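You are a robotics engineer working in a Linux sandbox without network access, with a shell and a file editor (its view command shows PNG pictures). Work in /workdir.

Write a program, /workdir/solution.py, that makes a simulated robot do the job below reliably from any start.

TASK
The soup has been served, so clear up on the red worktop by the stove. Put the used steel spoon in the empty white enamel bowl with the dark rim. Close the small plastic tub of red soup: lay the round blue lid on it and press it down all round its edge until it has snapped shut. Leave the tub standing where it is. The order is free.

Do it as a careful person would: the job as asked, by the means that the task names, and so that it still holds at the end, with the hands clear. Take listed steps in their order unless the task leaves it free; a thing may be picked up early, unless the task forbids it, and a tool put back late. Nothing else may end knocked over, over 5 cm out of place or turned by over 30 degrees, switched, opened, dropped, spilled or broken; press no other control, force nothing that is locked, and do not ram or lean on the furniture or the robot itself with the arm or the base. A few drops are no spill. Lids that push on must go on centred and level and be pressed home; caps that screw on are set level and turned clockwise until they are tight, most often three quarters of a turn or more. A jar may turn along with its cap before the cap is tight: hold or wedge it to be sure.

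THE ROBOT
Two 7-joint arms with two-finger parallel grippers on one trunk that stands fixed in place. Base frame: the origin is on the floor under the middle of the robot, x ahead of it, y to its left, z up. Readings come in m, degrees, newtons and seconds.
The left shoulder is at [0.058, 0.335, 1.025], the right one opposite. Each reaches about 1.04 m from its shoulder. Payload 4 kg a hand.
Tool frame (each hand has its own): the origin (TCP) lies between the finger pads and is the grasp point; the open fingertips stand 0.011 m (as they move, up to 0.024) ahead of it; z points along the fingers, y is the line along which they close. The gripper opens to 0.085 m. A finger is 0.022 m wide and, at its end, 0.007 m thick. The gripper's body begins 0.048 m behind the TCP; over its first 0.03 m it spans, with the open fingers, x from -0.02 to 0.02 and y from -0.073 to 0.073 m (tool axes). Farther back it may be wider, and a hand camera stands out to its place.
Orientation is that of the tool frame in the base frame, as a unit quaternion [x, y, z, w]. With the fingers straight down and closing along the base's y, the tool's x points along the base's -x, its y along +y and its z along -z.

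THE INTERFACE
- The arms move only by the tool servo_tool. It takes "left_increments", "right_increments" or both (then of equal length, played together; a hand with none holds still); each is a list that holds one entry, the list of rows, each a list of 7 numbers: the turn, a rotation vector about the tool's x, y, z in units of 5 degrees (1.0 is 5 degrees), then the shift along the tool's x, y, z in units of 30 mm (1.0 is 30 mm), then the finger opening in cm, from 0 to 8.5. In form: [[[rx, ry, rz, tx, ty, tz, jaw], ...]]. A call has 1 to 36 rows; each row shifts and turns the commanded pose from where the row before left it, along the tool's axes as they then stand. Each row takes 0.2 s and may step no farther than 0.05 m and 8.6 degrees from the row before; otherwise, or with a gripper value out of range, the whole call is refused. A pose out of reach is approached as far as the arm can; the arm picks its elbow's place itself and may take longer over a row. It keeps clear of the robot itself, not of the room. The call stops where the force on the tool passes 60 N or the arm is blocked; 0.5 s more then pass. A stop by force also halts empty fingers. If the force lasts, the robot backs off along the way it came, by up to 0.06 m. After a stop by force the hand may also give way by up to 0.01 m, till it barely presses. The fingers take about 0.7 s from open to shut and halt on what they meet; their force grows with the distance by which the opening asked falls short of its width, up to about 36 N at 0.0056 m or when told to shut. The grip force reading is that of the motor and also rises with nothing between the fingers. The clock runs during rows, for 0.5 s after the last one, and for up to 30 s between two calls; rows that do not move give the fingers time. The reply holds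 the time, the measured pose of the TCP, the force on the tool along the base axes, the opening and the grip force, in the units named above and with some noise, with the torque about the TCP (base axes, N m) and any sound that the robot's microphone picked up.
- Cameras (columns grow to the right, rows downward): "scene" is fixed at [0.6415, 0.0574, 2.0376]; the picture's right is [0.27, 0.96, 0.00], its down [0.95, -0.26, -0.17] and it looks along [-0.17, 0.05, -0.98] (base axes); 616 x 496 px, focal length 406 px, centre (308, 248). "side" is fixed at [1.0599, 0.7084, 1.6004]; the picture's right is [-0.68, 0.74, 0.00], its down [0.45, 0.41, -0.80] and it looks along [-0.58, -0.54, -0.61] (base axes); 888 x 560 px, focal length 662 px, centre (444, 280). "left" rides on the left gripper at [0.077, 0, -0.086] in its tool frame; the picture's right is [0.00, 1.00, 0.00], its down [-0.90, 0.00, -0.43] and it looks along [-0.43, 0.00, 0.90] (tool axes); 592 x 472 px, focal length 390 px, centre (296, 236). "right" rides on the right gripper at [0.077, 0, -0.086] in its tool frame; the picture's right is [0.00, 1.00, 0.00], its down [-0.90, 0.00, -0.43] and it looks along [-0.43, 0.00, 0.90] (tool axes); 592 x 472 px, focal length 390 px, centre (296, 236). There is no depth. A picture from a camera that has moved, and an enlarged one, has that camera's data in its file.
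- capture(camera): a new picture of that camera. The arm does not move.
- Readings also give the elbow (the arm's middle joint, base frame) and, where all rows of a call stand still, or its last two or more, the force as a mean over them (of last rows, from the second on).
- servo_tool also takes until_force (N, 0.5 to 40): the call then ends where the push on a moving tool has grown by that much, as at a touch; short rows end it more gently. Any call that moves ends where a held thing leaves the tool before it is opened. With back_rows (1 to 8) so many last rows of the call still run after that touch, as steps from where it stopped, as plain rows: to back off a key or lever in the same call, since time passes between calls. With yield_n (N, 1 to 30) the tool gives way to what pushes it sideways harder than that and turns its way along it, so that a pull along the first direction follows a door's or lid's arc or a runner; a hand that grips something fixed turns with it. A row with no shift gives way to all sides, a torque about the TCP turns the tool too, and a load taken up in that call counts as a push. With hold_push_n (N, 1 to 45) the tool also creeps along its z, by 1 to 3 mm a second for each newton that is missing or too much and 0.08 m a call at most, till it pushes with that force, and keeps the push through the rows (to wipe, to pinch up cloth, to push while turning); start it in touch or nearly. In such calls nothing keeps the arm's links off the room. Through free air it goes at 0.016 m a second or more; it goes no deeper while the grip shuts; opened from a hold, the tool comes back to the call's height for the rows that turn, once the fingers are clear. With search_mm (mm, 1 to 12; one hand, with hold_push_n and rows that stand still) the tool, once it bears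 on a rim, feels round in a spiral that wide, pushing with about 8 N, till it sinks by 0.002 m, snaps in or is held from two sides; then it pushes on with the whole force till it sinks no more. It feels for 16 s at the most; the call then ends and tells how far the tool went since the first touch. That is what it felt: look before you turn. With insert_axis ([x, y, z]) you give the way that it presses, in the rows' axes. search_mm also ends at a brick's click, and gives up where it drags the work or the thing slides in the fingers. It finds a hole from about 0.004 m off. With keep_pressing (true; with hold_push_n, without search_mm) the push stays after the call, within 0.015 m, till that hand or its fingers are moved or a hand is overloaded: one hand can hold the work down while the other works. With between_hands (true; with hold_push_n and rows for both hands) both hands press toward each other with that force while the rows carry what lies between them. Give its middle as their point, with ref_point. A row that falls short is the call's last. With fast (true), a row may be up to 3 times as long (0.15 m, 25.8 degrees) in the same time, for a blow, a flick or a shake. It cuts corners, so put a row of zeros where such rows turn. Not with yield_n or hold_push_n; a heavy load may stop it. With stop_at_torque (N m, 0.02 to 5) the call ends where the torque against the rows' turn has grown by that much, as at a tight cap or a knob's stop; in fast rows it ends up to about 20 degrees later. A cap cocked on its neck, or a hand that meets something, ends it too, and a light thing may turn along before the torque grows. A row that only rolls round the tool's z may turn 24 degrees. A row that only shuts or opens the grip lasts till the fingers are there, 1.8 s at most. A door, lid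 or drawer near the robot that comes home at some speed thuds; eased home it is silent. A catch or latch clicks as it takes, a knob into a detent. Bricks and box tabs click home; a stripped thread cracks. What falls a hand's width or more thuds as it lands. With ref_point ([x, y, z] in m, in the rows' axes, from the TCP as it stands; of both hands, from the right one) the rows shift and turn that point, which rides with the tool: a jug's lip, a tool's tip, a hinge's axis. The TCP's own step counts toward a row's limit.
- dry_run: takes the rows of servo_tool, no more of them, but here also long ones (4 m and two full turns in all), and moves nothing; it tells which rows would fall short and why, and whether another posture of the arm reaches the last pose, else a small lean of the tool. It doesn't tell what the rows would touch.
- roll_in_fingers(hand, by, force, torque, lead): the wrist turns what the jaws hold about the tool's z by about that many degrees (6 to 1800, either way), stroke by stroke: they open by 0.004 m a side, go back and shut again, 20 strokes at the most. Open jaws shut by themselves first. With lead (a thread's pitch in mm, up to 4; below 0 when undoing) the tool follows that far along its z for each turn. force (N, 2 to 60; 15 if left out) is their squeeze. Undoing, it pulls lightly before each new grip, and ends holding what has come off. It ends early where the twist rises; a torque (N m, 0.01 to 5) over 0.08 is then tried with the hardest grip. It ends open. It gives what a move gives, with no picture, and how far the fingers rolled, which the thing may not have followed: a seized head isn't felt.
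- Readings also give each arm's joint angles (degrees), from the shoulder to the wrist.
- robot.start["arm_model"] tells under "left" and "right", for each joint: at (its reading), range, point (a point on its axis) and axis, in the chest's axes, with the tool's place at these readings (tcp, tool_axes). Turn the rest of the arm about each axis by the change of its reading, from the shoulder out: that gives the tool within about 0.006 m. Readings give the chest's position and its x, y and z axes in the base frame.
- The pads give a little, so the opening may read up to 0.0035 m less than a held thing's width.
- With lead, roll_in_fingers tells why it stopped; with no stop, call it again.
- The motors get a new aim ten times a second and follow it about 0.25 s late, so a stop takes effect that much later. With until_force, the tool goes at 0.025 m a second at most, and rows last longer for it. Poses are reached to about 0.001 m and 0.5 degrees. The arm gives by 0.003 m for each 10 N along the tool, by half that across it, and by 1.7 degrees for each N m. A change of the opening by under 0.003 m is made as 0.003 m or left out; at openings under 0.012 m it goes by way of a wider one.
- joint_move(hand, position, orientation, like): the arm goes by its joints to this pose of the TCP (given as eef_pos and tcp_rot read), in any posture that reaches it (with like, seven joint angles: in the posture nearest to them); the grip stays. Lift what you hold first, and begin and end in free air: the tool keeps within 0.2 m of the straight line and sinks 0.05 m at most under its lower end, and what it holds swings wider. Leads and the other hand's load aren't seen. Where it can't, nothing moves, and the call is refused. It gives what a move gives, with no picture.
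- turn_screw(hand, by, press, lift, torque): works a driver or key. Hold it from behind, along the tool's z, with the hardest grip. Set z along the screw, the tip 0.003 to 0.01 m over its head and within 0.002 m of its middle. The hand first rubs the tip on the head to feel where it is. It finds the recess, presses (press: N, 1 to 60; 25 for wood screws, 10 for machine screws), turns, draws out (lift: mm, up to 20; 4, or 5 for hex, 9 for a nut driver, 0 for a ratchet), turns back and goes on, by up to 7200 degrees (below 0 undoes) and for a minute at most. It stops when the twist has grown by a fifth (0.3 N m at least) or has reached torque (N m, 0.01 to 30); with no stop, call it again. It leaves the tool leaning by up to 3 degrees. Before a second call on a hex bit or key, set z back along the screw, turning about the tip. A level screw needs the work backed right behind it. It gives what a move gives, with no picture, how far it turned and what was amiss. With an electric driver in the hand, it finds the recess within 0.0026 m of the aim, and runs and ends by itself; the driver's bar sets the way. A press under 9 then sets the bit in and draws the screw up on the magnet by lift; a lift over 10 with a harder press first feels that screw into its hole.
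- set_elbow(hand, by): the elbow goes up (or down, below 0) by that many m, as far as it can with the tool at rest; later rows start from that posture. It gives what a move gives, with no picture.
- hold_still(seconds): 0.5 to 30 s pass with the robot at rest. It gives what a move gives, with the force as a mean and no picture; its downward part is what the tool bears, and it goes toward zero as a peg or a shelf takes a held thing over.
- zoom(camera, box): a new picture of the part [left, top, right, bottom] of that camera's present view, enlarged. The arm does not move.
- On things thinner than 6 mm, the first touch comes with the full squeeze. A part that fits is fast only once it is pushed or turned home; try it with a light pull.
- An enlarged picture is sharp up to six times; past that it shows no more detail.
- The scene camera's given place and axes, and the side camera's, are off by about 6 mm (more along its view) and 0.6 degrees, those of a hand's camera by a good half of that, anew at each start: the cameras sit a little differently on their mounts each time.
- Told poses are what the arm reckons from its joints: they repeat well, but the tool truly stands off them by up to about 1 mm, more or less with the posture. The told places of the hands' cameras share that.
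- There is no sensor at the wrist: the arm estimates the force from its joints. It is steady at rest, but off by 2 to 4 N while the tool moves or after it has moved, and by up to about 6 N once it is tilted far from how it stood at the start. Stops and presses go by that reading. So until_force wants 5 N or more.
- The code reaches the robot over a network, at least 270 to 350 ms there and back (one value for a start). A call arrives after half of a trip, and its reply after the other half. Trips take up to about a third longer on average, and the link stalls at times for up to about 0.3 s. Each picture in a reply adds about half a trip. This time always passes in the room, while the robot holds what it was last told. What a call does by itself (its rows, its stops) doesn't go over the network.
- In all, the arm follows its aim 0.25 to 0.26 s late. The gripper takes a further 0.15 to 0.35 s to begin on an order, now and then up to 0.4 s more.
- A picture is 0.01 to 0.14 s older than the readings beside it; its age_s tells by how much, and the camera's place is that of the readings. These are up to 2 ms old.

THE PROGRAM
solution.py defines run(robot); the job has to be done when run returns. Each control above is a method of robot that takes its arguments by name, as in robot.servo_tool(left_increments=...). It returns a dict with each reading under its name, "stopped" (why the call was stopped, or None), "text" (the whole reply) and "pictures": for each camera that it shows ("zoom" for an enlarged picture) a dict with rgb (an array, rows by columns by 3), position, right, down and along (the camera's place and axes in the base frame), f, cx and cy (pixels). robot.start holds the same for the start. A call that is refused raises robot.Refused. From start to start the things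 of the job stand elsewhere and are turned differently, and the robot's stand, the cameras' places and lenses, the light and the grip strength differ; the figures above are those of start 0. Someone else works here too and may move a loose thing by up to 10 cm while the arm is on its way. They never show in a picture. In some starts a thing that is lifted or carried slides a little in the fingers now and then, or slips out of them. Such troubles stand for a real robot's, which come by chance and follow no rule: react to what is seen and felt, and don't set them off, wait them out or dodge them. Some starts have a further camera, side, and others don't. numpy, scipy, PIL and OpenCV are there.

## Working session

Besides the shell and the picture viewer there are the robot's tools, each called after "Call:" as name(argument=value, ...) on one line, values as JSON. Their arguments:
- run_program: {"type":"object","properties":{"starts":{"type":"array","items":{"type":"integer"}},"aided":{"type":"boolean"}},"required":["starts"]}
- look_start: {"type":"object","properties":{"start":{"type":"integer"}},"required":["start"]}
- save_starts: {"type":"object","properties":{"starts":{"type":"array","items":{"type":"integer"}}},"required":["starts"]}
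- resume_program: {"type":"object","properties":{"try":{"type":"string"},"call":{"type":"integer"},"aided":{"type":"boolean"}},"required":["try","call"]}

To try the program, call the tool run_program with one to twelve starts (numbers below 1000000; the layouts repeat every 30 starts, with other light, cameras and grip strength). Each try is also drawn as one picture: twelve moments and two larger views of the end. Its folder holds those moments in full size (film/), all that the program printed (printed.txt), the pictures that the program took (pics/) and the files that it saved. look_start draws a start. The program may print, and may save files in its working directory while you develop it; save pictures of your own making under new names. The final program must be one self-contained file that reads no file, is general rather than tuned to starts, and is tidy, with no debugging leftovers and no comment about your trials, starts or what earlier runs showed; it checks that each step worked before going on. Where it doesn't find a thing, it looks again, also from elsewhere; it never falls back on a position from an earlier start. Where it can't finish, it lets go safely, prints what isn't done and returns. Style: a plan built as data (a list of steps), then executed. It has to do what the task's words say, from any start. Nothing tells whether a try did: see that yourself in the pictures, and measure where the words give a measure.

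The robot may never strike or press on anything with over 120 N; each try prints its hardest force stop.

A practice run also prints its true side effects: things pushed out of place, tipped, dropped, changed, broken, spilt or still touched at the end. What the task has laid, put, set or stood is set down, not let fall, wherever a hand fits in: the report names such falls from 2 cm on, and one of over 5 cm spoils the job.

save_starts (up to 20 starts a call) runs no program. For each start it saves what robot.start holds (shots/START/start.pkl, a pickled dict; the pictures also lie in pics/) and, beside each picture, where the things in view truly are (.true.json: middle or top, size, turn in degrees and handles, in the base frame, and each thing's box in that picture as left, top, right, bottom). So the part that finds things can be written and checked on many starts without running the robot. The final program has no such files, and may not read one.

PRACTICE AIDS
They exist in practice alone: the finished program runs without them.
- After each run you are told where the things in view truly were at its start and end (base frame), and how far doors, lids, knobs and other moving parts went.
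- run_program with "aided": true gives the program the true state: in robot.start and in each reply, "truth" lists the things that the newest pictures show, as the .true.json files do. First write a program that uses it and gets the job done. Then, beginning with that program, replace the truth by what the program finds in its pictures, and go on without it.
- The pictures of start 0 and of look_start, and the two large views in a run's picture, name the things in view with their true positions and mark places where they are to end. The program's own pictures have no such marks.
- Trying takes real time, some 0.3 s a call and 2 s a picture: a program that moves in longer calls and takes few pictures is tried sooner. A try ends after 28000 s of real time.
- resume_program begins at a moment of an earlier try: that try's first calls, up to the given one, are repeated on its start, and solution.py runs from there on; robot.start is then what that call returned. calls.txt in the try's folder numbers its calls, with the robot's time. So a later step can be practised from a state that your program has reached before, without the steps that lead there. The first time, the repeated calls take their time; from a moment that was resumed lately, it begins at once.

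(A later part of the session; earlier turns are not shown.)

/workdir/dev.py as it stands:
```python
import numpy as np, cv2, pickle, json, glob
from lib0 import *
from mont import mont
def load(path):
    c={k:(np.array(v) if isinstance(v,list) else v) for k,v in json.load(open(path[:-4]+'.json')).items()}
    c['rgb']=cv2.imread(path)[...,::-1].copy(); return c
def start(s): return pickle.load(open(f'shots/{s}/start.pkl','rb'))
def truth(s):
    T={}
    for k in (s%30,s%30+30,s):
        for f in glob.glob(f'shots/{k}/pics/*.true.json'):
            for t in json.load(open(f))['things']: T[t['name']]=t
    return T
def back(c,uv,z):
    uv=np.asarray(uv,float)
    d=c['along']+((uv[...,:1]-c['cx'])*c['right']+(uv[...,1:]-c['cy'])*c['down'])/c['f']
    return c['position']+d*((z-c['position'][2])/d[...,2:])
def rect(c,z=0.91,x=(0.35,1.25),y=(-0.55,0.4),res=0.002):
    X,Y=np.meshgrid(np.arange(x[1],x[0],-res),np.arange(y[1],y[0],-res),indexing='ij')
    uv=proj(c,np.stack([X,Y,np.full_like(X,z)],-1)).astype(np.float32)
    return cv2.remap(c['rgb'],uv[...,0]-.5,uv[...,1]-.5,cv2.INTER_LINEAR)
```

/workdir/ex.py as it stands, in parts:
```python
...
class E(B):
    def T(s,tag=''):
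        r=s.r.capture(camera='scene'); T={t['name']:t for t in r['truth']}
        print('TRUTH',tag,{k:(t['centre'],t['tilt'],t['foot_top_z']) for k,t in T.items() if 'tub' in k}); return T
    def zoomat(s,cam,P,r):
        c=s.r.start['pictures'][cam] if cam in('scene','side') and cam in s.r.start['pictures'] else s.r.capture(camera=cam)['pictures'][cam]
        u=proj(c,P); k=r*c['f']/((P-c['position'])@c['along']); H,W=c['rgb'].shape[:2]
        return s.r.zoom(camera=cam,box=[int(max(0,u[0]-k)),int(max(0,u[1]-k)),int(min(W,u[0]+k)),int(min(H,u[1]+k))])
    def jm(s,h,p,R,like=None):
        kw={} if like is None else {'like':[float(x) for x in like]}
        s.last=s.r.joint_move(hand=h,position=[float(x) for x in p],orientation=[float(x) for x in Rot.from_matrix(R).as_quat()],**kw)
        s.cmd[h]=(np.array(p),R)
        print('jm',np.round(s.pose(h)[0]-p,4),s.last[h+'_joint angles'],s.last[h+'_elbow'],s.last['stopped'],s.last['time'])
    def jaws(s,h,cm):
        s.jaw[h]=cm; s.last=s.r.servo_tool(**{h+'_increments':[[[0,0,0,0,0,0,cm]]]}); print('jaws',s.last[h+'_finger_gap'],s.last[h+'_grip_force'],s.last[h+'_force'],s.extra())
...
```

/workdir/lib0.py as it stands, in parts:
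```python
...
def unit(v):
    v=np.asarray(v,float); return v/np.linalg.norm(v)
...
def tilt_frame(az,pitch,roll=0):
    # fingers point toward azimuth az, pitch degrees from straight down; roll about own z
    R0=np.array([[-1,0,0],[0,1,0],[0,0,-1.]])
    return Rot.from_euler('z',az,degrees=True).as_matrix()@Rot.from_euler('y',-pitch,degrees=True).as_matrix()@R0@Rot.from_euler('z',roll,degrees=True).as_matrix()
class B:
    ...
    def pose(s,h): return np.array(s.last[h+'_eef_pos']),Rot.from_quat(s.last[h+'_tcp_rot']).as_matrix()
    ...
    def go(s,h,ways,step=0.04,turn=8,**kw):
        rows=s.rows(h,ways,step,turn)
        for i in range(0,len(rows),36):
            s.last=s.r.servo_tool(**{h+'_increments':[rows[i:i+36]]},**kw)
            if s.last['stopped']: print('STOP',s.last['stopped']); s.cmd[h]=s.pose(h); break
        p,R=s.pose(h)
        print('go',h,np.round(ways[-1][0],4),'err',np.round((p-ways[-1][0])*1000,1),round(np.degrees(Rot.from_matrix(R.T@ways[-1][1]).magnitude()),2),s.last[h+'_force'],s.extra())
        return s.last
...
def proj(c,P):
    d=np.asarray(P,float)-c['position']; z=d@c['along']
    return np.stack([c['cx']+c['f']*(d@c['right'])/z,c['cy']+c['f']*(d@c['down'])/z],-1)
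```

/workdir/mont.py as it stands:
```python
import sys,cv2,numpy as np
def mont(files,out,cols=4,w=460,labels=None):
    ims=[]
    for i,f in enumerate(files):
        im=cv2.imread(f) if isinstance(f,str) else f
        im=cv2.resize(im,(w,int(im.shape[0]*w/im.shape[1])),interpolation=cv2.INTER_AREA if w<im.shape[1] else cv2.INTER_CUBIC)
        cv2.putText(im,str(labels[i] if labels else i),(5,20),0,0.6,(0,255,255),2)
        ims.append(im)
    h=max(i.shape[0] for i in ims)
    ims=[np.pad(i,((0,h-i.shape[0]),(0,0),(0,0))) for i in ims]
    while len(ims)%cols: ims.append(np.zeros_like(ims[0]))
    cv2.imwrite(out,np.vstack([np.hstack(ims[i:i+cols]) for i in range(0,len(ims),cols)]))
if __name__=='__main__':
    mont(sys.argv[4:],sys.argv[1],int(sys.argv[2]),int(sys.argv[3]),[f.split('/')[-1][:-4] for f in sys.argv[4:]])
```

Call:
resume_program(try="runs/010_start0", call=49, aided=true)

```text
start 0: the program ran to its end; ended at 117 s after 38 calls; force stops 0; side effects: none; picture: runs/011_start0/film.png
truly, at the start (base frame, m): spoon middle [0.765, 0.171, 0.914], turned 73.0 degrees; enamel bowl middle [0.849, 0.031, 0.953], turned -49.0 degrees; soup tub middle [0.765, -0.14, 0.945], turned -85.0 degrees; soup tub lid middle [0.597, -0.039, 0.915], turned -135.0 degrees
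truly, at the end (base frame, m): spoon middle [0.765, 0.171, 0.914], turned 73.0 degrees; enamel bowl middle [0.849, 0.031, 0.953], turned -49.0 degrees; soup tub middle [0.765, -0.14, 0.945], turned -85.0 degrees; soup tub lid middle [0.765, -0.14, 0.98], turned -142.0 degrees; shaker cap middle [0.841, -0.29, 1.04], turned -135.0 degrees; sugar shaker middle [0.841, -0.29, 0.977], turned -135.0 degrees; spoon rest middle [0.947, -0.184, 0.922], turned -135.0 degrees; stove-side top drawer middle [0.796, -0.014, 0.768], slid to 0.0 (shut 0.0, open 0.41); stove-side second drawer middle [0.795, -0.014, 0.602], slid to 0.0 (shut 0.0, open 0.41)
truly, parts that move: stove-side top drawer slides from 0 (shut) to 410 (open) mm: 0 at the start, 0 to 0 on the way, 0 at the end; stove-side second drawer slides from 0 (shut) to 410 (open) mm: 0 at the start, 0 to 0 on the way, 0 at the end
-0.1512  1.0091] err [-0.2 -0.3  0.5] 0.12 [-0.3, -1.0, 0.3] []
go right [ 0.7195 -0.1512  1.0081] err [-0.2 -0.3  1.4] 0.12 [0.0, -0.9, 1.5] []
go right [ 0.7195 -0.1512  1.0071] err [-0.3 -0.3  2.3] 0.11 [-0.2, -1.0, 2.9] []
go right [ 0.7195 -0.1512  1.0061] err [-0.3 -0.3  3.2] 0.11 [-0.5, -1.0, 4.0] []
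go right [ 0.7195 -0.1512  1.0051] err [-0.2 -0.3  4.1] 0.19 [-0.9, -1.2, 5.1] []
go right [ 0.7195 -0.1512  1.0041] err [-0.2 -0.3  5.1] 0.19 [-1.3, -1.3, 6.1] []
go right [ 0.7195 -0.1512  1.0031] err [-0.1 -0.3  6. ] 0.31 [-1.6, -1.4, 7.1] []
go right [ 0.7195 -0.1512  1.0021] err [ 0.1 -0.3  7. ] 0.45 [-2.1, -1.6, 8.0] []
go right [ 0.7195 -0.1512  1.0011] err [ 0.3 -0.4  8. ] 0.45 [-2.4, -1.7, 9.0] []
go right [ 0.7195 -0.1512  1.0001] err [ 0.6 -0.4  9. ] 0.53 [-2.8, -1.8, 10.1] []
TRUTH pressed {'soup tub': ([0.765, -0.14, 0.945], 0, [0.91, 0.98]), 'soup tub lid': ([0.766, -0.138, 0.982], 4, [0.971, 0.993])}
go right [ 0.7195 -0.1512  1.0251] err [-0.1 -0.1 -0.1] 0.11 [0.4, -2.0, -0.7] []
TRUTH free {'soup tub': ([0.765, -0.14, 0.945], 0, [0.91, 0.98]), 'soup tub lid': ([0.765, -0.142, 0.98], 0, [0.975, 0.985])}
go right [ 0.8064 -0.1279  1.0201] err [ 0.7 -0.2 -0.4] 0.21 [1.6, -1.2, -2.9] []
go right [ 0.8064 -0.1279  1.0111] err [ 0.9  0.2 -0.2] 0.11 [0.8, -1.3, -1.9] []
go right [ 0.8064 -0.1279  1.0101] err [0.8 0.3 0.3] 0.11 [1.0, -1.5, -0.8] []
go right [ 0.8064 -0.1279  1.0091] err [0.8 0.2 0.9] 0.11 [1.0, -1.7, 0.2] []
go right [ 0.8064 -0.1279  1.0081] err [0.7 0.2 1.8] 0.11 [0.9, -1.8, 1.4] []
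go right [ 0.8064 -0.1279  1.0071] err [0.7 0.2 2.8] 0.19 [0.7, -1.8, 2.4] []
go right [ 0.8064 -0.1279  1.0061] err [0.8 0.2 3.7] 0.19 [0.5, -1.9, 3.3] []
go right [ 0.8064 -0.1279  1.0051] err [1.  0.3 4.6] 0.31 [0.4, -1.8, 4.1] []
go right [ 0.8064 -0.1279  1.0041] err [1.2 0.3 5.6] 0.31 [0.1, -2.0, 5.1] []
go right [ 0.8064 -0.1279  1.0031] err [1.1 0.4 6.5] 0.56 [1.3, -1.9, 5.8] []
go right [ 0.8064 -0.1279  1.0021] err [1.2 0.5 7.5] 0.56 [-0.4, -1.9, 6.8] []
go right [ 0.8064 -0.1279  1.0011] err [1.2 0.6 8. ] 0.71 [2.6, -0.6, 7.2] []
go right [ 0.8064 -0.1279  1.0001] err [1.3 0.5 9. ] 0.66 [0.8, -0.9, 8.6] []
TRUTH pressed {'soup tub': ([0.765, -0.14, 0.945], 0, [0.91, 0.98]), 'soup tub lid': ([0.765, -0.14, 0.981], 3, [0.972, 0.989])}
go right [ 0.8064 -0.1279  1.0251] err [-0.1 -0.1 -1.2] 0.11 [0.4, -0.2, -2.4] []
TRUTH free {'soup tub': ([0.765, -0.14, 0.945], 0, [0.91, 0.98]), 'soup tub lid': ([0.765, -0.14, 0.98], 0, [0.975, 0.985])}
```

```bash
cd /workdir; head -5 runs/011_start0/printed.txt; cat lib0.py kin.py ex.py > solution.py; cat >> solution.py <<'E'
def run(robot):
    b=E(robot); h='right'; b.jaw[h]=0
    tub=np.array([0.765,-0.139,0.985])
    R=tilt_frame(15,25,180)
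    def tcp(c): return c+Z*0.004-R@np.array([-0.007,0,0.020])
    for an,r in ((0,0),(195,0.045),(15,0.045)):
        an=np.radians(an); c=tub+r*np.array([np.cos(an),np.sin(an),0])
        b.go(h,[(tcp(c+Z*0.01),R)])
        b.go(h,[(tcp(c+Z*0.0),R)],step=0.003)
        for i in range(1,9):
            b.go(h,[(tcp(c-Z*0.004*i),R)],step=0.002)
            if b.last['right_force'][2]>36: break
        b.T('pressed')
        b.go(h,[(tcp(c+Z*0.015),R)],step=0.004)
        b.T('free'); b.zoomat('side',tub,0.07)
E
head -3 runs/011_start0/calls.txt; sed -n 49,53p runs/011_start0/calls.txt
```

```text
go right [ 0.7121 -0.2302  1.0564] err [ 0.1 -0.4  0.3] 0.27 [1.7, -2.4, -3.1] []
jm [ 0.0002  0.0005 -0.0002] [13.0, 42.8, -5.4, 46.1, 4.5, 66.4, -2.1] [0.3389, -0.2711, 1.334] None 76.1
go right [ 0.7195 -0.1512  1.0201] err [-0.5 -0.4  0.7] 0.11 [1.3, -2.0, -1.8] []
go right [ 0.7195 -0.1512  1.0111] err [-0.3 -0.2  0. ] 0.12 [0.2, -1.0, -0.8] []
go right [ 0.7195 -0.1512  1.0101] err [-0.1 -0.3  0.4] 0.12 [-0.3, -1.1, -0.2] []
1 0.3 s capture
2 7.6 s joint_move
3 9.3 s servo_tool
49 66.9 s capture
50 68.4 s servo_tool
51 76.1 s joint_move
52 77.3 s servo_tool
53 79.0 s servo_tool
```

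Call:
resume_program(try="runs/011_start0", call=51, aided=true)

```text
start 0: the program ran to its end; ended at 137 s after 45 calls; force stops 0; side effects: none; picture: runs/012_start0/film.png
truly, at the start (base frame, m): spoon middle [0.765, 0.171, 0.914], turned 73.0 degrees; enamel bowl middle [0.849, 0.031, 0.953], turned -49.0 degrees; soup tub middle [0.765, -0.14, 0.945], turned -85.0 degrees; soup tub lid middle [0.597, -0.039, 0.915], turned -135.0 degrees
truly, at the end (base frame, m): spoon middle [0.765, 0.171, 0.914], turned 73.0 degrees; enamel bowl middle [0.849, 0.031, 0.953], turned -49.0 degrees; soup tub middle [0.766, -0.139, 0.945], turned -85.0 degrees; soup tub lid middle [0.766, -0.139, 0.978], turned -133.0 degrees; shaker cap middle [0.841, -0.29, 1.04], turned -135.0 degrees; sugar shaker middle [0.841, -0.29, 0.977], turned -135.0 degrees; spoon rest middle [0.947, -0.184, 0.922], turned -135.0 degrees; stove-side top drawer middle [0.796, -0.014, 0.768], slid to 0.0 (shut 0.0, open 0.41); stove-side second drawer middle [0.795, -0.014, 0.602], slid to 0.0 (shut 0.0, open 0.41)
truly, parts that move: stove-side top drawer slides from 0 (shut) to 410 (open) mm: 0 at the start, 0 to 0 on the way, 0 at the end; stove-side second drawer slides from 0 (shut) to 410 (open) mm: 0 at the start, 0 to 0 on the way, 0 at the end
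err [0.1 0.  0. ] 0.12 [0.8, -1.9, -1.3] []
TRUTH free {'soup tub': ([0.765, -0.139, 0.945], 0, [0.91, 0.98]), 'soup tub lid': ([0.765, -0.139, 0.978], 0, [0.973, 0.983])}
go right [ 0.7195 -0.1512  1.0201] err [-0.3 -0.3 -0.3] 0.19 [1.7, -1.0, 0.0] []
go right [ 0.7195 -0.1512  1.0101] err [-0.2 -0.  -0.7] 0.11 [1.3, -1.6, 0.1] []
go right [ 0.7195 -0.1512  1.0061] err [-0.3 -0.   3. ] 0.19 [0.1, -2.2, 4.3] []
go right [ 0.7195 -0.1512  1.0021] err [-0.3 -0.   6.9] 0.42 [-1.7, -2.7, 8.4] []
go right [ 0.7195 -0.1512  0.9981] err [ 0.   0.3 10.8] 0.56 [-3.3, -3.2, 12.6] []
go right [ 0.7195 -0.1512  0.9941] err [ 0.   0.4 14.8] 0.9 [-2.2, -3.4, 15.6] []
go right [ 0.7195 -0.1512  0.9901] err [-0.1  0.3 18.7] 1.23 [-3.2, -3.2, 20.5] []
go right [ 0.7195 -0.1512  0.9861] err [ 0.   0.4 22.6] 1.48 [-4.4, -3.6, 24.9] []
go right [ 0.7195 -0.1512  0.9821] err [ 0.1  0.4 26.6] 1.72 [-5.8, -4.1, 27.8] []
go right [ 0.7195 -0.1512  0.9781] err [ 0.2  0.5 30.5] 1.95 [-7.0, -4.5, 31.6] []
TRUTH pressed {'soup tub': ([0.766, -0.139, 0.945], 0, [0.91, 0.98]), 'soup tub lid': ([0.766, -0.139, 0.978], 0, [0.973, 0.984])}
go right [ 0.7195 -0.1512  1.0251] err [-0.6 -0.2 -1.3] 0.12 [1.3, -1.0, -2.1] []
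TRUTH free {'soup tub': ([0.766, -0.139, 0.945], 0, [0.91, 0.98]), 'soup tub lid': ([0.766, -0.139, 0.978], 0, [0.973, 0.983])}
go right [ 0.8064 -0.1279  1.0201] err [-0.3  0.2 -1.6] 0.2 [0.3, -0.4, -1.9] []
go right [ 0.8064 -0.1279  1.0101] err [-0.1  0.2 -0.7] 0.12 [0.6, -1.1, -0.6] []
go right [ 0.8064 -0.1279  1.0061] err [-0.2  0.2  3.1] 0.19 [0.2, -1.3, 2.7] []
go right [ 0.8064 -0.1279  1.0021] err [-0.1  0.2  7. ] 0.56 [-0.9, -1.7, 6.3] []
go right [ 0.8064 -0.1279  0.9981] err [ 0.2  0.3 10.9] 0.68 [-1.1, -1.9, 10.1] []
go right [ 0.8064 -0.1279  0.9941] err [-0.   0.2 14.8] 1.12 [-0.8, -1.7, 14.2] []
go right [ 0.8064 -0.1279  0.9901] err [-0.   0.2 18.8] 1.23 [-1.0, -1.7, 17.1] []
go right [ 0.8064 -0.1279  0.9861] err [ 1.1  0.5 22.6] 1.61 [-0.8, -1.8, 20.9] []
go right [ 0.8064 -0.1279  0.9821] err [ 1.1  0.5 26.6] 1.97 [-1.0, -1.9, 24.1] []
go right [ 0.8064 -0.1279  0.9781] err [ 1.6  0.8 30.5] 2.19 [-0.3, -2.1, 26.5] []
TRUTH pressed {'soup tub': ([0.767, -0.138, 0.947], 2, [0.909, 0.984]), 'soup tub lid': ([0.768, -0.138, 0.98], 2, [0.972, 0.988])}
go right [ 0.8064 -0.1279  1.0251] err [-0.1 -0.3 -1.8] 0.12 [1.1, 0.2, -1.3] []
TRUTH free {'soup tub': ([0.766, -0.139, 0.945], 0, [0.91, 0.98]), 'soup tub lid': ([0.766, -0.139, 0.978], 0, [0.973, 0.983])}
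```

```bash
cd /workdir; head -14 runs/012_start0/printed.txt; python3 mont.py tmp/m.png 2 700 $(ls runs/011_start0/pics/*zoom*.png | tail -1) $(ls runs/012_start0/pics/*zoom*.png | tail -1); grep -i -E "click|snap|sound" -r runs/012_start0/printed.txt
```

```text
go right [ 0.763  -0.1395  1.0201] err [ 0.2 -0.3  3.5] 0.3 [2.0, -0.8, -0.2] []
go right [ 0.763  -0.1395  1.0101] err [-0.1  0.   0.5] 0.12 [1.6, -1.6, -0.2] []
go right [ 0.763  -0.1395  1.0061] err [-0.1  0.   4.2] 0.19 [1.1, -1.8, 3.6] []
go right [ 0.763  -0.1395  1.0021] err [-0.1  0.   8. ] 0.53 [0.2, -2.1, 7.4] []
go right [ 0.763  -0.1395  0.9981] err [ 0.3  0.  11.8] 0.66 [-1.3, -2.6, 11.0] []
go right [ 0.763  -0.1395  0.9941] err [ 0.4 -0.2 15.7] 1.01 [-0.7, -2.9, 14.4] []
go right [ 0.763  -0.1395  0.9901] err [ 0.3 -2.2 18.7] 1.0 [-3.0, -5.1, 17.4] ['heard: snap']
go right [ 0.763  -0.1395  0.9861] err [ 0.2 -2.2 22.6] 1.36 [-2.5, -4.4, 21.2] []
go right [ 0.763  -0.1395  0.9821] err [ 0.3 -2.1 26.6] 1.58 [-4.3, -5.0, 25.0] []
go right [ 0.763  -0.1395  0.9781] err [ 0.3 -2.  30.5] 1.94 [-5.4, -5.4, 29.0] []
TRUTH pressed {'soup tub': ([0.766, -0.139, 0.945], 0, [0.91, 0.98]), 'soup tub lid': ([0.766, -0.139, 0.978], 0, [0.973, 0.983])}
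go right [ 0.763  -0.1395  1.0251] err [0.1 0.  0. ] 0.12 [0.8, -1.9, -1.3] []
TRUTH free {'soup tub': ([0.765, -0.139, 0.945], 0, [0.91, 0.98]), 'soup tub lid': ([0.765, -0.139, 0.978], 0, [0.973, 0.983])}
go right [ 0.7195 -0.1512  1.0201] err [-0.3 -0.3 -0.3] 0.19 [1.7, -1.0, 0.0] []
go right [ 0.763  -0.1395  0.9901] err [ 0.3 -2.2 18.7] 1.0 [-3.0, -5.1, 17.4] ['heard: snap']
```

```bash
cd /workdir; cat lib0.py kin.py ex.py > solution.py; cat >> solution.py <<'E'
def run(robot):
    b=E(robot); h='left'; T=b.T()
    sp=np.array(T['spoon']['centre']); bowl=np.array(T['enamel bowl']['centre']); out={}
    out['scene_sp']=b.zoomat('scene',sp,0.1)['pictures']['zoom']
    out['scene_bowl']=b.zoomat('scene',bowl,0.1)['pictures']['zoom']
    def campose(pos,R): return pos-R@np.array([0.077,0,-0.086])
    R=tilt_frame(-40,90,90)
    b.jm(h,campose(sp+np.array([-0.26,0.06,0.12]),R),R)
    b.go(h,[(campose(sp+np.array([-0.26,0.06,0.004]),R),R)])
    robot.capture(camera=h)
    out['side_sp']=b.zoomat(h,sp,0.11)['pictures']['zoom']
    out['side_bowl']=b.zoomat(h,bowl,0.11)['pictures']['zoom']
    pickle.dump(out,open('geo.pkl','wb'))
E
```

```text
(no output)
```

Call:
run_program(starts=[0], aided=true)

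```text
start 0: the program crashed; ended at 2 s after 4 calls; force stops 0; side effects: none; picture: runs/013_start0/film.png
truly, at the start (base frame, m): spoon middle [0.765, 0.171, 0.914], turned 73.0 degrees; enamel bowl middle [0.849, 0.031, 0.953], turned -49.0 degrees; soup tub middle [0.765, -0.14, 0.945], turned -85.0 degrees; soup tub lid middle [0.597, -0.039, 0.915], turned -135.0 degrees
truly, at the end (base frame, m): spoon middle [0.765, 0.171, 0.914], turned 73.0 degrees; enamel bowl middle [0.849, 0.031, 0.953], turned -49.0 degrees; soup tub middle [0.765, -0.14, 0.945], turned -85.0 degrees; soup tub lid middle [0.597, -0.039, 0.915], turned -135.0 degrees
TRUTH  {'soup tub': ([0.765, -0.14, 0.945], 0, [0.91, 0.98]), 'soup tub lid': ([0.597, -0.039, 0.915], 0, [0.91, 0.92])}
Traceback (most recent call last):
  File "solution.py", line 95, in run
    b.jm(h,campose(sp+np.array([-0.26,0.06,0.12]),R),R)
    ~~~~^^^^^^^^^^^^^^^^^^^^^^^^^^^^^^^^^^^^^^^^^^^^^^^
  File "solution.py", line 82, in jm
    s.last=s.r.joint_move(hand=h,position=[float(x) for x in p],orientation=[float(x) for x in Rot.from_matrix(R).as_quat()],**kw)
           ~~~~~~~~~~~~~~^^^^^^^^^^^^^^^^^^^^^^^^^^^^^^^^^^^^^^^^^^^^^^^^^^^^^^^^^^^^^^^^^^^^^^^^^^^^^^^^^^^^^^^^^^^^^^^^^^^^^^^^^
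Refused: it found no way there; nothing moved
```

```bash
cd /workdir; d=$(ls -d runs/* | tail -1); f=$(find $d . -name geo.pkl | head -1); cat >> dev.py <<'E'
def grid(c,P,e1,e2,r1,r2,g,px=0.00025):
    a=np.arange(r1[0],r1[1],px); b=np.arange(r2[1],r2[0],-px); A,Bz=np.meshgrid(a,b)
    uv=proj(c,P+A[...,None]*e1+Bz[...,None]*e2).astype(np.float32)-.5
    im=cv2.remap(c['rgb'],uv[...,0],uv[...,1],cv2.INTER_LINEAR)[...,::-1].copy(); im=(255*(im/255.)**0.7).astype(np.uint8)
    for t in np.arange(-1,1,g):
        x=int(round((t-r1[0])/px)); y=int(round((r2[1]-t)/px)); col=(0,255,255) if abs(t)<1e-6 else (0,160,0)
        cv2.line(im,(x,0),(x,len(b)),col,1); cv2.line(im,(0,y),(len(a),y),col,1); cv2.putText(im,'%d'%round(t*1000),(0,y),0,0.4,(255,255,255)); cv2.putText(im,'%d'%round(t*1000),(x,len(b)-4),0,0.4,(255,255,255))
    return im
E
python3 -c "
from dev import *
o=pickle.load(open('$f','rb')); Z=np.array([0,0,1.])
sp=np.array([0.765,0.171,0.91]); e=np.array([np.cos(np.radians(73)),np.sin(np.radians(73)),0]); n=np.cross(Z,e)
a=grid(o['scene_sp'],sp+Z*0.006,e,n,(-.11,.11),(-.03,.03),.01,.00015)
b=grid(o['side_sp'],sp,e,Z,(-.11,.11),(-.01,.03),.005,.00015)
bw=np.array([0.849,0.031,0.91]); v=unit((bw-o['side_bowl']['position'])*[1,1,0])
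c=grid(o['side_bowl'],bw,np.cross(v,Z),Z,(-.11,.11),(-.02,.11),.01,.0003)
d=grid(o['scene_bowl'],bw+Z*.085,np.array([1.,0,0]),np.array([0,1.,0]),(-.11,.11),(-.1,.1),.02,.0003)
W=a.shape[1]; cd=np.hstack([np.pad(c,((0,d.shape[0]-c.shape[0]),(0,0),(0,0))),d])[:,:W]
cv2.imwrite('tmp/m.png',np.vstack([a,b,np.pad(cd,((0,0),(0,W-cd.shape[1]),(0,0)))]))
"
```

```text
Traceback (most recent call last):
  File "<string>", line 3, in <module>
    o=pickle.load(open('','rb')); Z=np.array([0,0,1.])
                  ~~~~^^^^^^^^^
FileNotFoundError: [Errno 2] No such file or directory: ''
```

View /workdir/tmp/m.png

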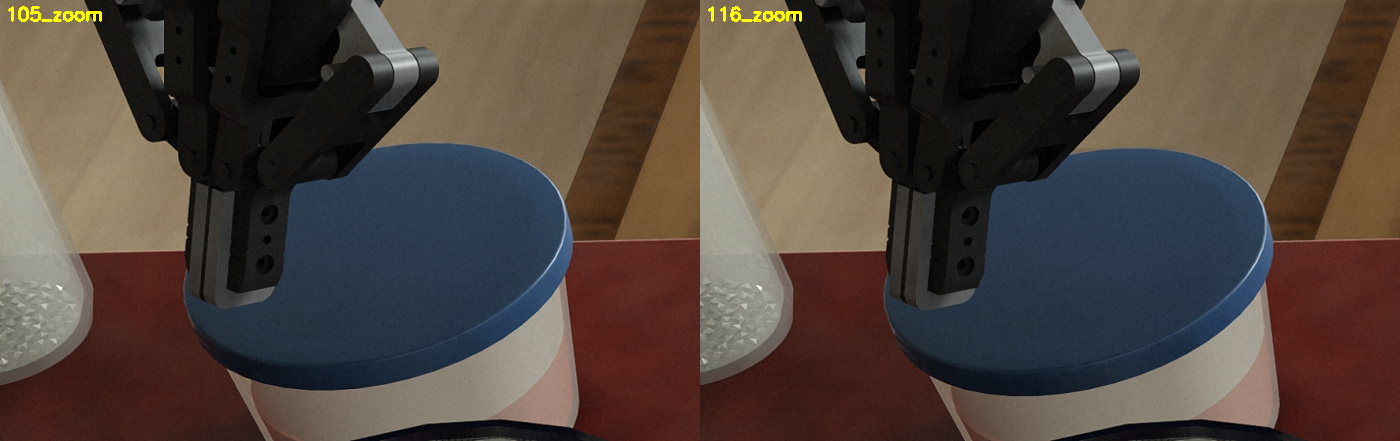

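```bash
cd /workdir; python3 - <<'E'
s=open('solution.py').read()
s=s.replace("h='left'; T","h='right'; T").replace("R=tilt_frame(-40,90,90)","R=tilt_frame(75,90,90)")
s=s.replace("b.jm(h,campose(sp+np.array([-0.26,0.06,0.12]),R),R)","b.jm(h,np.array([0.52,-0.15,1.05]),R,like=[-16,61,0,120,-100,95,-90])")
s=s.replace("campose(sp+np.array([-0.26,0.06,0.004]),R)","np.array([0.52,-0.15,0.93])")
open('solution.py','w').write(s)
E
```

```text
(no output)
```

Call:
run_program(starts=[12], aided=true)

```text
start 12: the program ran to its end; ended at 20 s after 10 calls; force stops 0; side effects: none; picture: runs/014_start12/film.png
truly, at the start (base frame, m): spoon middle [0.753, 0.048, 0.914], turned -51.0 degrees; enamel bowl middle [0.925, -0.055, 0.953], turned -135.0 degrees; soup tub middle [0.744, -0.212, 0.945], turned -141.0 degrees; soup tub lid middle [0.653, -0.115, 0.915], turned -135.0 degrees
truly, at the end (base frame, m): spoon middle [0.753, 0.048, 0.914], turned -51.0 degrees; enamel bowl middle [0.925, -0.055, 0.953], turned -135.0 degrees; soup tub middle [0.744, -0.212, 0.945], turned -141.0 degrees; soup tub lid middle [0.653, -0.115, 0.915], turned -135.0 degrees; stove-side top drawer middle [0.761, -0.05, 0.768], slid to 0.0 (shut 0.0, open 0.41); stove-side second drawer middle [0.76, -0.049, 0.602], slid to 0.0 (shut 0.0, open 0.41); sugar shaker middle [0.897, -0.366, 0.977], turned -135.0 degrees; shaker cap middle [0.897, -0.366, 1.04], turned -135.0 degrees
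truly, parts that move: stove-side top drawer slides from 0 (shut) to 410 (open) mm: 0 at the start, 0 to 0 on the way, 0 at the end; stove-side second drawer slides from 0 (shut) to 410 (open) mm: 0 at the start, 0 to 0 on the way, 0 at the end
TRUTH  {'soup tub': ([0.744, -0.212, 0.945], 0, [0.91, 0.98]), 'soup tub lid': ([0.653, -0.115, 0.915], 0, [0.91, 0.92])}
jm [0. 0. 0.] [-19.0, 41.5, -2.1, 116.2, -87.2, 89.7, -112.1] [0.322, -0.4259, 1.3399] None 15.7
go right [ 0.52 -0.15  0.93] err [ 0.   0.2 -0.7] 0.1 [-2.0, 0.4, -1.4] []
```

```bash
cd /workdir; d=$(ls -d runs/* | tail -1); f=$(find $d . -name geo.pkl | head -1); python3 -c "
from dev import *
o=pickle.load(open('$f','rb')); Z=np.array([0,0,1.])
sp=np.array([0.753,0.048,0.91]); e=np.array([np.cos(np.radians(-51)),np.sin(np.radians(-51)),0]); n=np.cross(Z,e)
a=grid(o['scene_sp'],sp+Z*0.006,e,n,(-.11,.11),(-.04,.04),.01,.00015)
b=grid(o['side_sp'],sp,e,Z,(-.11,.11),(-.01,.03),.01,.00015)
bw=np.array([0.925,-0.055,0.91]); v=unit((bw-o['side_bowl']['position'])*[1,1,0])
c=grid(o['side_bowl'],bw,np.cross(v,Z),Z,(-.11,.11),(-.02,.11),.01,.0003)
d=grid(o['scene_bowl'],bw+Z*.085,np.array([1.,0,0]),np.array([0,1.,0]),(-.11,.11),(-.1,.1),.02,.0003)
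W=a.shape[1]; cd=np.hstack([np.pad(c,((0,d.shape[0]-c.shape[0]),(0,0),(0,0))),d])[:,:W]
cv2.imwrite('tmp/m.png',np.vstack([a,b,np.pad(cd,((0,0),(0,W-cd.shape[1]),(0,0)))]))
"
```

```text
(no output)
```

View /workdir/tmp/m.png

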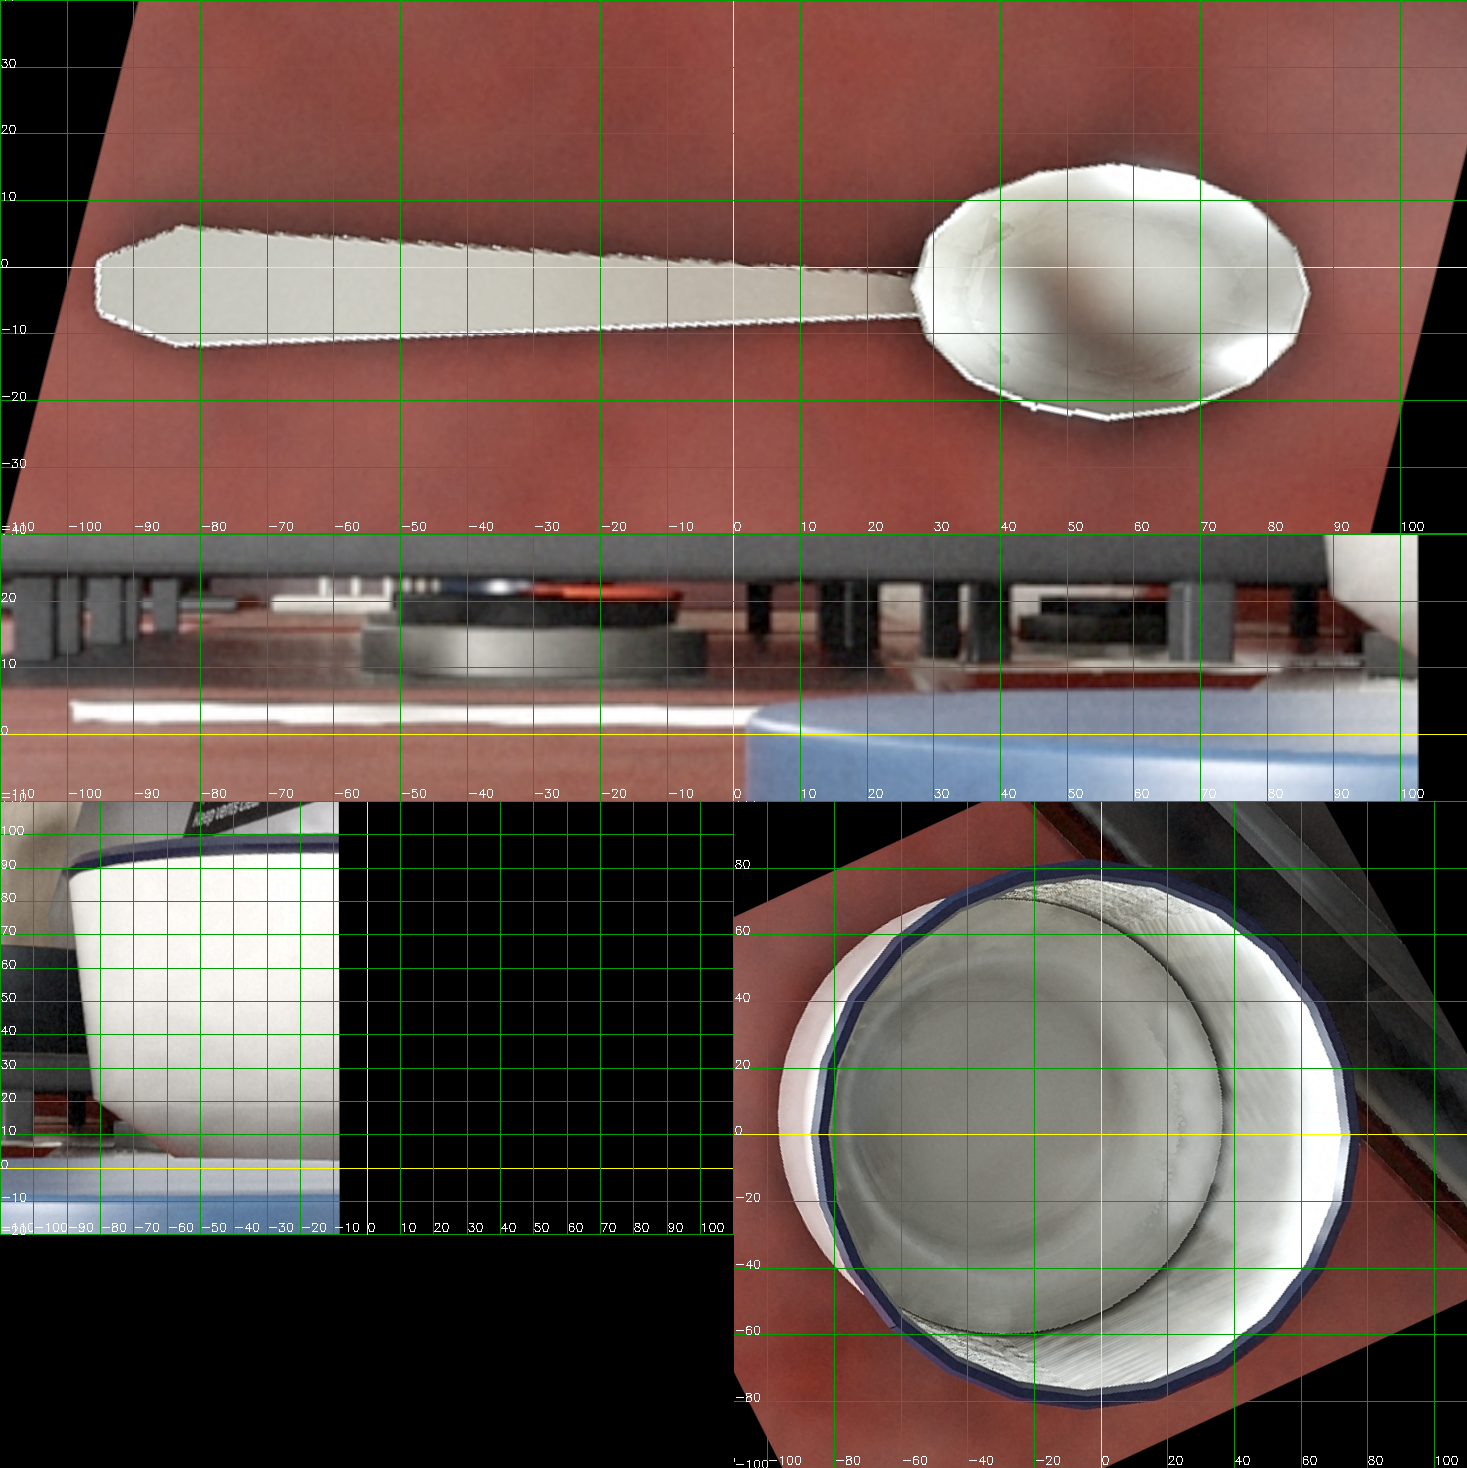

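```bash
cd /workdir; cat lib0.py kin.py ex.py > solution.py; cat >> solution.py <<'E'
def run(robot):
    b=E(robot); h='left'
    def sp():
        t={t['name']:t for t in robot.capture(camera='scene')['truth']}.get('spoon'); print('SPOON',t and (t['centre'],t['yaw'],t['tilt'],t['foot_top_z'])); return t
    b.jaws(h,3.0); first=True
    for beta,s in ((12,-0.062),(30,-0.062),(55,-0.062),(20,-0.01),(50,-0.01)):
        print('==',beta,s)
        t=sp(); yaw=t['yaw']; e=np.array([np.cos(np.radians(yaw)),np.sin(np.radians(yaw)),0])
        R=tilt_frame(yaw,beta,180); c=np.r_[t['centre'][:2],0.91]+s*e
        p=c+Z*0.004-R@np.array([-0.007,0,0.020])
        if first: b.jm(h,p+Z*0.02,R,like=[20,45,0,50,0,80,0]); first=False
        else: b.go(h,[(p+Z*0.02,R)])
        b.go(h,[(p+Z*0.004,R)],step=0.01)
        b.go(h,[(p-Z*0.012,R)],step=0.002,until_force=5)
        q=b.pose(h)[0]; print('touch',np.round(q-p,4))
        b.go(h,[(np.r_[p[:2],q[2]-0.002],R)])
        b.jaws(h,0)
        b.go(h,[(p+Z*0.03,R)],step=0.01); print(b.last['left_finger_gap']); sp()
        robot.hold_still(seconds=8)
        b.go(h,[(p+Z*0.03-e*0.05,R),(p+Z*0.03,R)]); sp()
        b.go(h,[(p+Z*0.002,R)],step=0.005); b.jaws(h,3.0); b.go(h,[(p+Z*0.02,R)])
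E
```

```text
(no output)
```

Call:
run_program(starts=[12], aided=true)

```text
start 12: the program ran to its end; ended at 138 s after 71 calls; force stops 0; side effects: none; picture: runs/015_start12/film.png
truly, at the start (base frame, m): spoon middle [0.753, 0.048, 0.914], turned -51.0 degrees; enamel bowl middle [0.925, -0.055, 0.953], turned -135.0 degrees; soup tub middle [0.744, -0.212, 0.945], turned -141.0 degrees; soup tub lid middle [0.653, -0.115, 0.915], turned -135.0 degrees
truly, at the end (base frame, m): spoon middle [0.792, 0.11, 0.914], turned -37.0 degrees; enamel bowl middle [0.925, -0.055, 0.953], turned -135.0 degrees; soup tub middle [0.744, -0.212, 0.945], turned -141.0 degrees; stove-side top drawer middle [0.761, -0.05, 0.768], slid to 0.0 (shut 0.0, open 0.41); front right burner knob middle [0.764, 0.339, 0.824], turned to 0.0 degrees (shut 0.0, open 170.0); soup tub lid middle [0.653, -0.115, 0.915], turned -135.0 degrees; back right burner knob middle [0.831, 0.406, 0.824], turned to 0.0 degrees (shut 0.0, open 170.0); stove-side second drawer middle [0.76, -0.049, 0.602], slid to 0.0 (shut 0.0, open 0.41); spoon rest middle [1.003, -0.26, 0.922], turned -135.0 degrees
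truly, parts that move: stove-side top drawer slides from 0 (shut) to 410 (open) mm: 0 at the start, 0 to 0 on the way, 0 at the end; front right burner knob turns from 0 (shut) to 170 (open) degrees: 0 at the start, 0 to 0 on the way, 0 at the end; back right burner knob turns from 0 (shut) to 170 (open) degrees: 0 at the start, 0 to 0 on the way, 0 at the end; stove-side second drawer slides from 0 (shut) to 410 (open) mm: 0 at the start, 0 to 0 on the way, 0 at the end
 err [-0.1 -0.4 -0.7] 0.46 [-0.1, 2.7, 0.2] []
== 20 -0.01
SPOON ([0.791, 0.11, 0.914], -36.0, 0, [0.91, 0.919])
go left [0.7827 0.116  0.9552] err [0.1 0.3 0. ] 0.5 [-0.5, 0.3, 0.2] []
go left [0.7827 0.116  0.9392] err [-0.4  0.3 -0.4] 0.5 [-0.8, 0.0, 0.0] []
STOP stopped in row 4 (left hand): the force on the tool changed by as much as was asked; the commanded pose now lies on the row's line, as far along as the tool got
go left [0.7827 0.116  0.9232] err [-0.3 -0.  13.6] 0.5 [-0.9, -0.5, 2.2] ["stopped in row 4 (left hand): the force on the tool changed by as much as was asked; the commanded pose now lies on the row's line, as far along as the tool got"]
touch [-0.0003 -0.      0.0016]
go left [0.7827 0.116  0.9348] err [ 0.  -0.   1.8] 0.18 [-0.9, 0.3, 3.1] []
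jaws 0.0112 20.3 [-0.4, -0.4, 3.3] []
go left [0.7827 0.116  0.9652] err [ 0.4 -0.5  0.4] 0.28 [-0.6, 0.1, -0.6] []
0.0112
SPOON ([0.791, 0.11, 0.942], -36.0, 0, [0.938, 0.947])
go left [0.7827 0.116  0.9652] err [ 0.6 -0.2 -0.3] 0.34 [-0.3, 2.9, -0.5] []
SPOON ([0.791, 0.11, 0.942], -36.0, 0, [0.937, 0.946])
go left [0.7827 0.116  0.9372] err [ 0.5 -0.4  0.3] 0.2 [-1.7, 1.2, 2.7] []
jaws 0.0301 0.1 [-0.8, 1.0, 2.1] []
go left [0.7827 0.116  0.9552] err [ 0.5 -0.4 -1.1] 0.23 [-0.2, 0.8, -0.6] []
== 50 -0.01
SPOON ([0.791, 0.11, 0.914], -36.0, 0, [0.91, 0.919])
go left [0.7742 0.1222 0.9522] err [-0.4 -0.4 -0.2] 0.54 [-0.9, 3.2, 0.5] []
go left [0.7742 0.1222 0.9362] err [-0.2 -0.6 -1. ] 0.32 [0.6, 2.4, 0.7] []
STOP stopped in row 4 (left hand): the force on the tool changed by as much as was asked; the commanded pose now lies on the row's line, as far along as the tool got
go left [0.7742 0.1222 0.9202] err [-0.1 -0.  14.6] 0.38 [0.7, 2.3, 2.6] ["stopped in row 4 (left hand): the force on the tool changed by as much as was asked; the commanded pose now lies on the row's line, as far along as the tool got"]
touch [-0.0001 -0.      0.0026]
go left [0.7742 0.1222 0.9328] err [ 0.2 -0.   1.9] 0.4 [0.5, 3.2, 4.8] []
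jaws 0.0112 21.0 [0.3, 3.2, 4.7] []
go left [0.7742 0.1222 0.9622] err [-0.1 -0.  -0. ] 0.26 [-0.3, 3.1, -0.5] []
0.0112
SPOON ([0.791, 0.11, 0.941], -37.0, 0, [0.937, 0.946])
go left [0.7742 0.1222 0.9622] err [ 0.1 -0.  -0.5] 0.22 [-0.1, 3.9, 0.7] []
SPOON ([0.791, 0.11, 0.941], -37.0, 0, [0.936, 0.946])
go left [0.7742 0.1222 0.9342] err [0.4 0.1 0.9] 0.25 [0.2, 3.5, 2.9] []
jaws 0.0295 0.0 [-0.1, 1.6, 3.1] []
go left [0.7742 0.1222 0.9522] err [ 0.2 -0.1 -0.5] 0.22 [0.2, 3.5, 0.4] []
```

```bash
cd /workdir; d=$(ls -d runs/* | tail -1); grep -v "^go" $d/printed.txt | cut -c1-200
```

```text
jaws 0.0304 0.1 [0.3, -0.3, -0.1] []
== 12 -0.062
SPOON ([0.753, 0.048, 0.914], -51.0, 0, [0.91, 0.919])
jm [-0.0001  0.0001 -0.0006] [9.6, 53.5, -22.1, 42.8, 12.2, 75.4, 27.4] [0.3927, 0.2791, 1.2771] None 8.9
STOP stopped in row 6 (left hand): the force on the tool changed by as much as was asked; the commanded pose now lies on the row's line, as far along as the tool got
touch [0.0001 0.0001 0.0012]
jaws 0.0 17.1 [-0.9, -1.0, 3.7] []
0.0
SPOON ([0.814, 0.086, 0.914], -31.0, 0, [0.91, 0.919])
SPOON ([0.814, 0.086, 0.914], -31.0, 0, [0.91, 0.919])
jaws 0.0301 0.2 [-0.5, 1.1, 0.0] []
== 30 -0.062
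SPOON ([0.814, 0.086, 0.914], -31.0, 0, [0.91, 0.919])
STOP stopped in row 5 (left hand): the force on the tool changed by as much as was asked; the commanded pose now lies on the row's line, as far along as the tool got
touch [-0.0008 -0.0001  0.002 ]
jaws 0.0164 20.7 [-0.4, 2.5, 3.7] []
0.0164
SPOON ([0.814, 0.086, 0.942], -32.0, 0, [0.937, 0.946])
STOP stopped in row 4 (left hand): the held thing left the tool; the commanded pose is now the measured one
SPOON ([0.787, 0.104, 0.914], -31.0, 0, [0.91, 0.919])
jaws 0.0301 0.0 [-2.3, 1.0, 4.6] []
== 55 -0.062
SPOON ([0.791, 0.109, 0.914], -37.0, 0, [0.91, 0.919])
STOP stopped in row 5 (left hand): the force on the tool changed by as much as was asked; the commanded pose now lies on the row's line, as far along as the tool got
touch [0.0002 0.0001 0.002 ]
jaws 0.0164 21.0 [-0.2, 3.6, 5.3] []
0.0164
SPOON ([0.791, 0.11, 0.941], -36.0, 0, [0.937, 0.946])
SPOON ([0.791, 0.11, 0.942], -36.0, 0, [0.937, 0.946])
jaws 0.0304 0.0 [-1.4, 1.5, 3.8] []
== 20 -0.01
SPOON ([0.791, 0.11, 0.914], -36.0, 0, [0.91, 0.919])
STOP stopped in row 4 (left hand): the force on the tool changed by as much as was asked; the commanded pose now lies on the row's line, as far along as the tool got
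touch [-0.0003 -0.      0.0016]
jaws 0.0112 20.3 [-0.4, -0.4, 3.3] []
0.0112
SPOON ([0.791, 0.11, 0.942], -36.0, 0, [0.938, 0.947])
SPOON ([0.791, 0.11, 0.942], -36.0, 0, [0.937, 0.946])
jaws 0.0301 0.1 [-0.8, 1.0, 2.1] []
== 50 -0.01
SPOON ([0.791, 0.11, 0.914], -36.0, 0, [0.91, 0.919])
STOP stopped in row 4 (left hand): the force on the tool changed by as much as was asked; the commanded pose now lies on the row's line, as far along as the tool got
touch [-0.0001 -0.      0.0026]
jaws 0.0112 21.0 [0.3, 3.2, 4.7] []
0.0112
SPOON ([0.791, 0.11, 0.941], -37.0, 0, [0.937, 0.946])
SPOON ([0.791, 0.11, 0.941], -37.0, 0, [0.936, 0.946])
jaws 0.0295 0.0 [-0.1, 1.6, 3.1] []
```

```bash
cd /workdir; python3 -c "
from dev import *
U=unit([1,-1,0]); V=unit([1,1,0]); Z=np.array([0,0,1.])
# start 12: drawer (0.761,-0.05); start 0: drawer (0.796,-0.014), corner (0.506,-0.021)
c12=np.array([0.471,-0.057,0]); c0=np.array([0.506,-0.021,0])
ims=[]
for s,cam,C in ((12,'side',c12),(12,'scene',c12),(30,'side',c0),(30,'scene',c0)):
    c=start(s)['pictures'][cam]; im=c['rgb'][...,::-1].copy()
    def line(a,b,col):
        P=np.array([C+U*x[0]+V*x[1]+Z*x[2] for x in (a,b)]); P=np.linspace(P[0],P[1],20); ok=(P-c['position'])@c['along']>0.05
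        cv2.polylines(im,[np.round(proj(c,P[ok])).astype(np.int32)],False,col,1)
    for a,b in (((0,0,.91),(.66,0,.91)),((0,0,.91),(0,.4,.91)),((0,.4,.91),(.66,.4,.91)),((.66,0,.91),(.66,.4,.91))): line(a,b,(0,255,0))
    for a,b in (((.33,0,1.37),(.33,.4,1.37)),((.33,0,1.37),(.66,0,1.37)),((.33,.4,1.37),(.66,.4,1.37)),((.33,0,1.37),(.33,0,1.8))): line(a,b,(255,255,0))
    ims.append(im)
mont(ims,'tmp/m.png',2,800)
"
```

```text
(no output)
```

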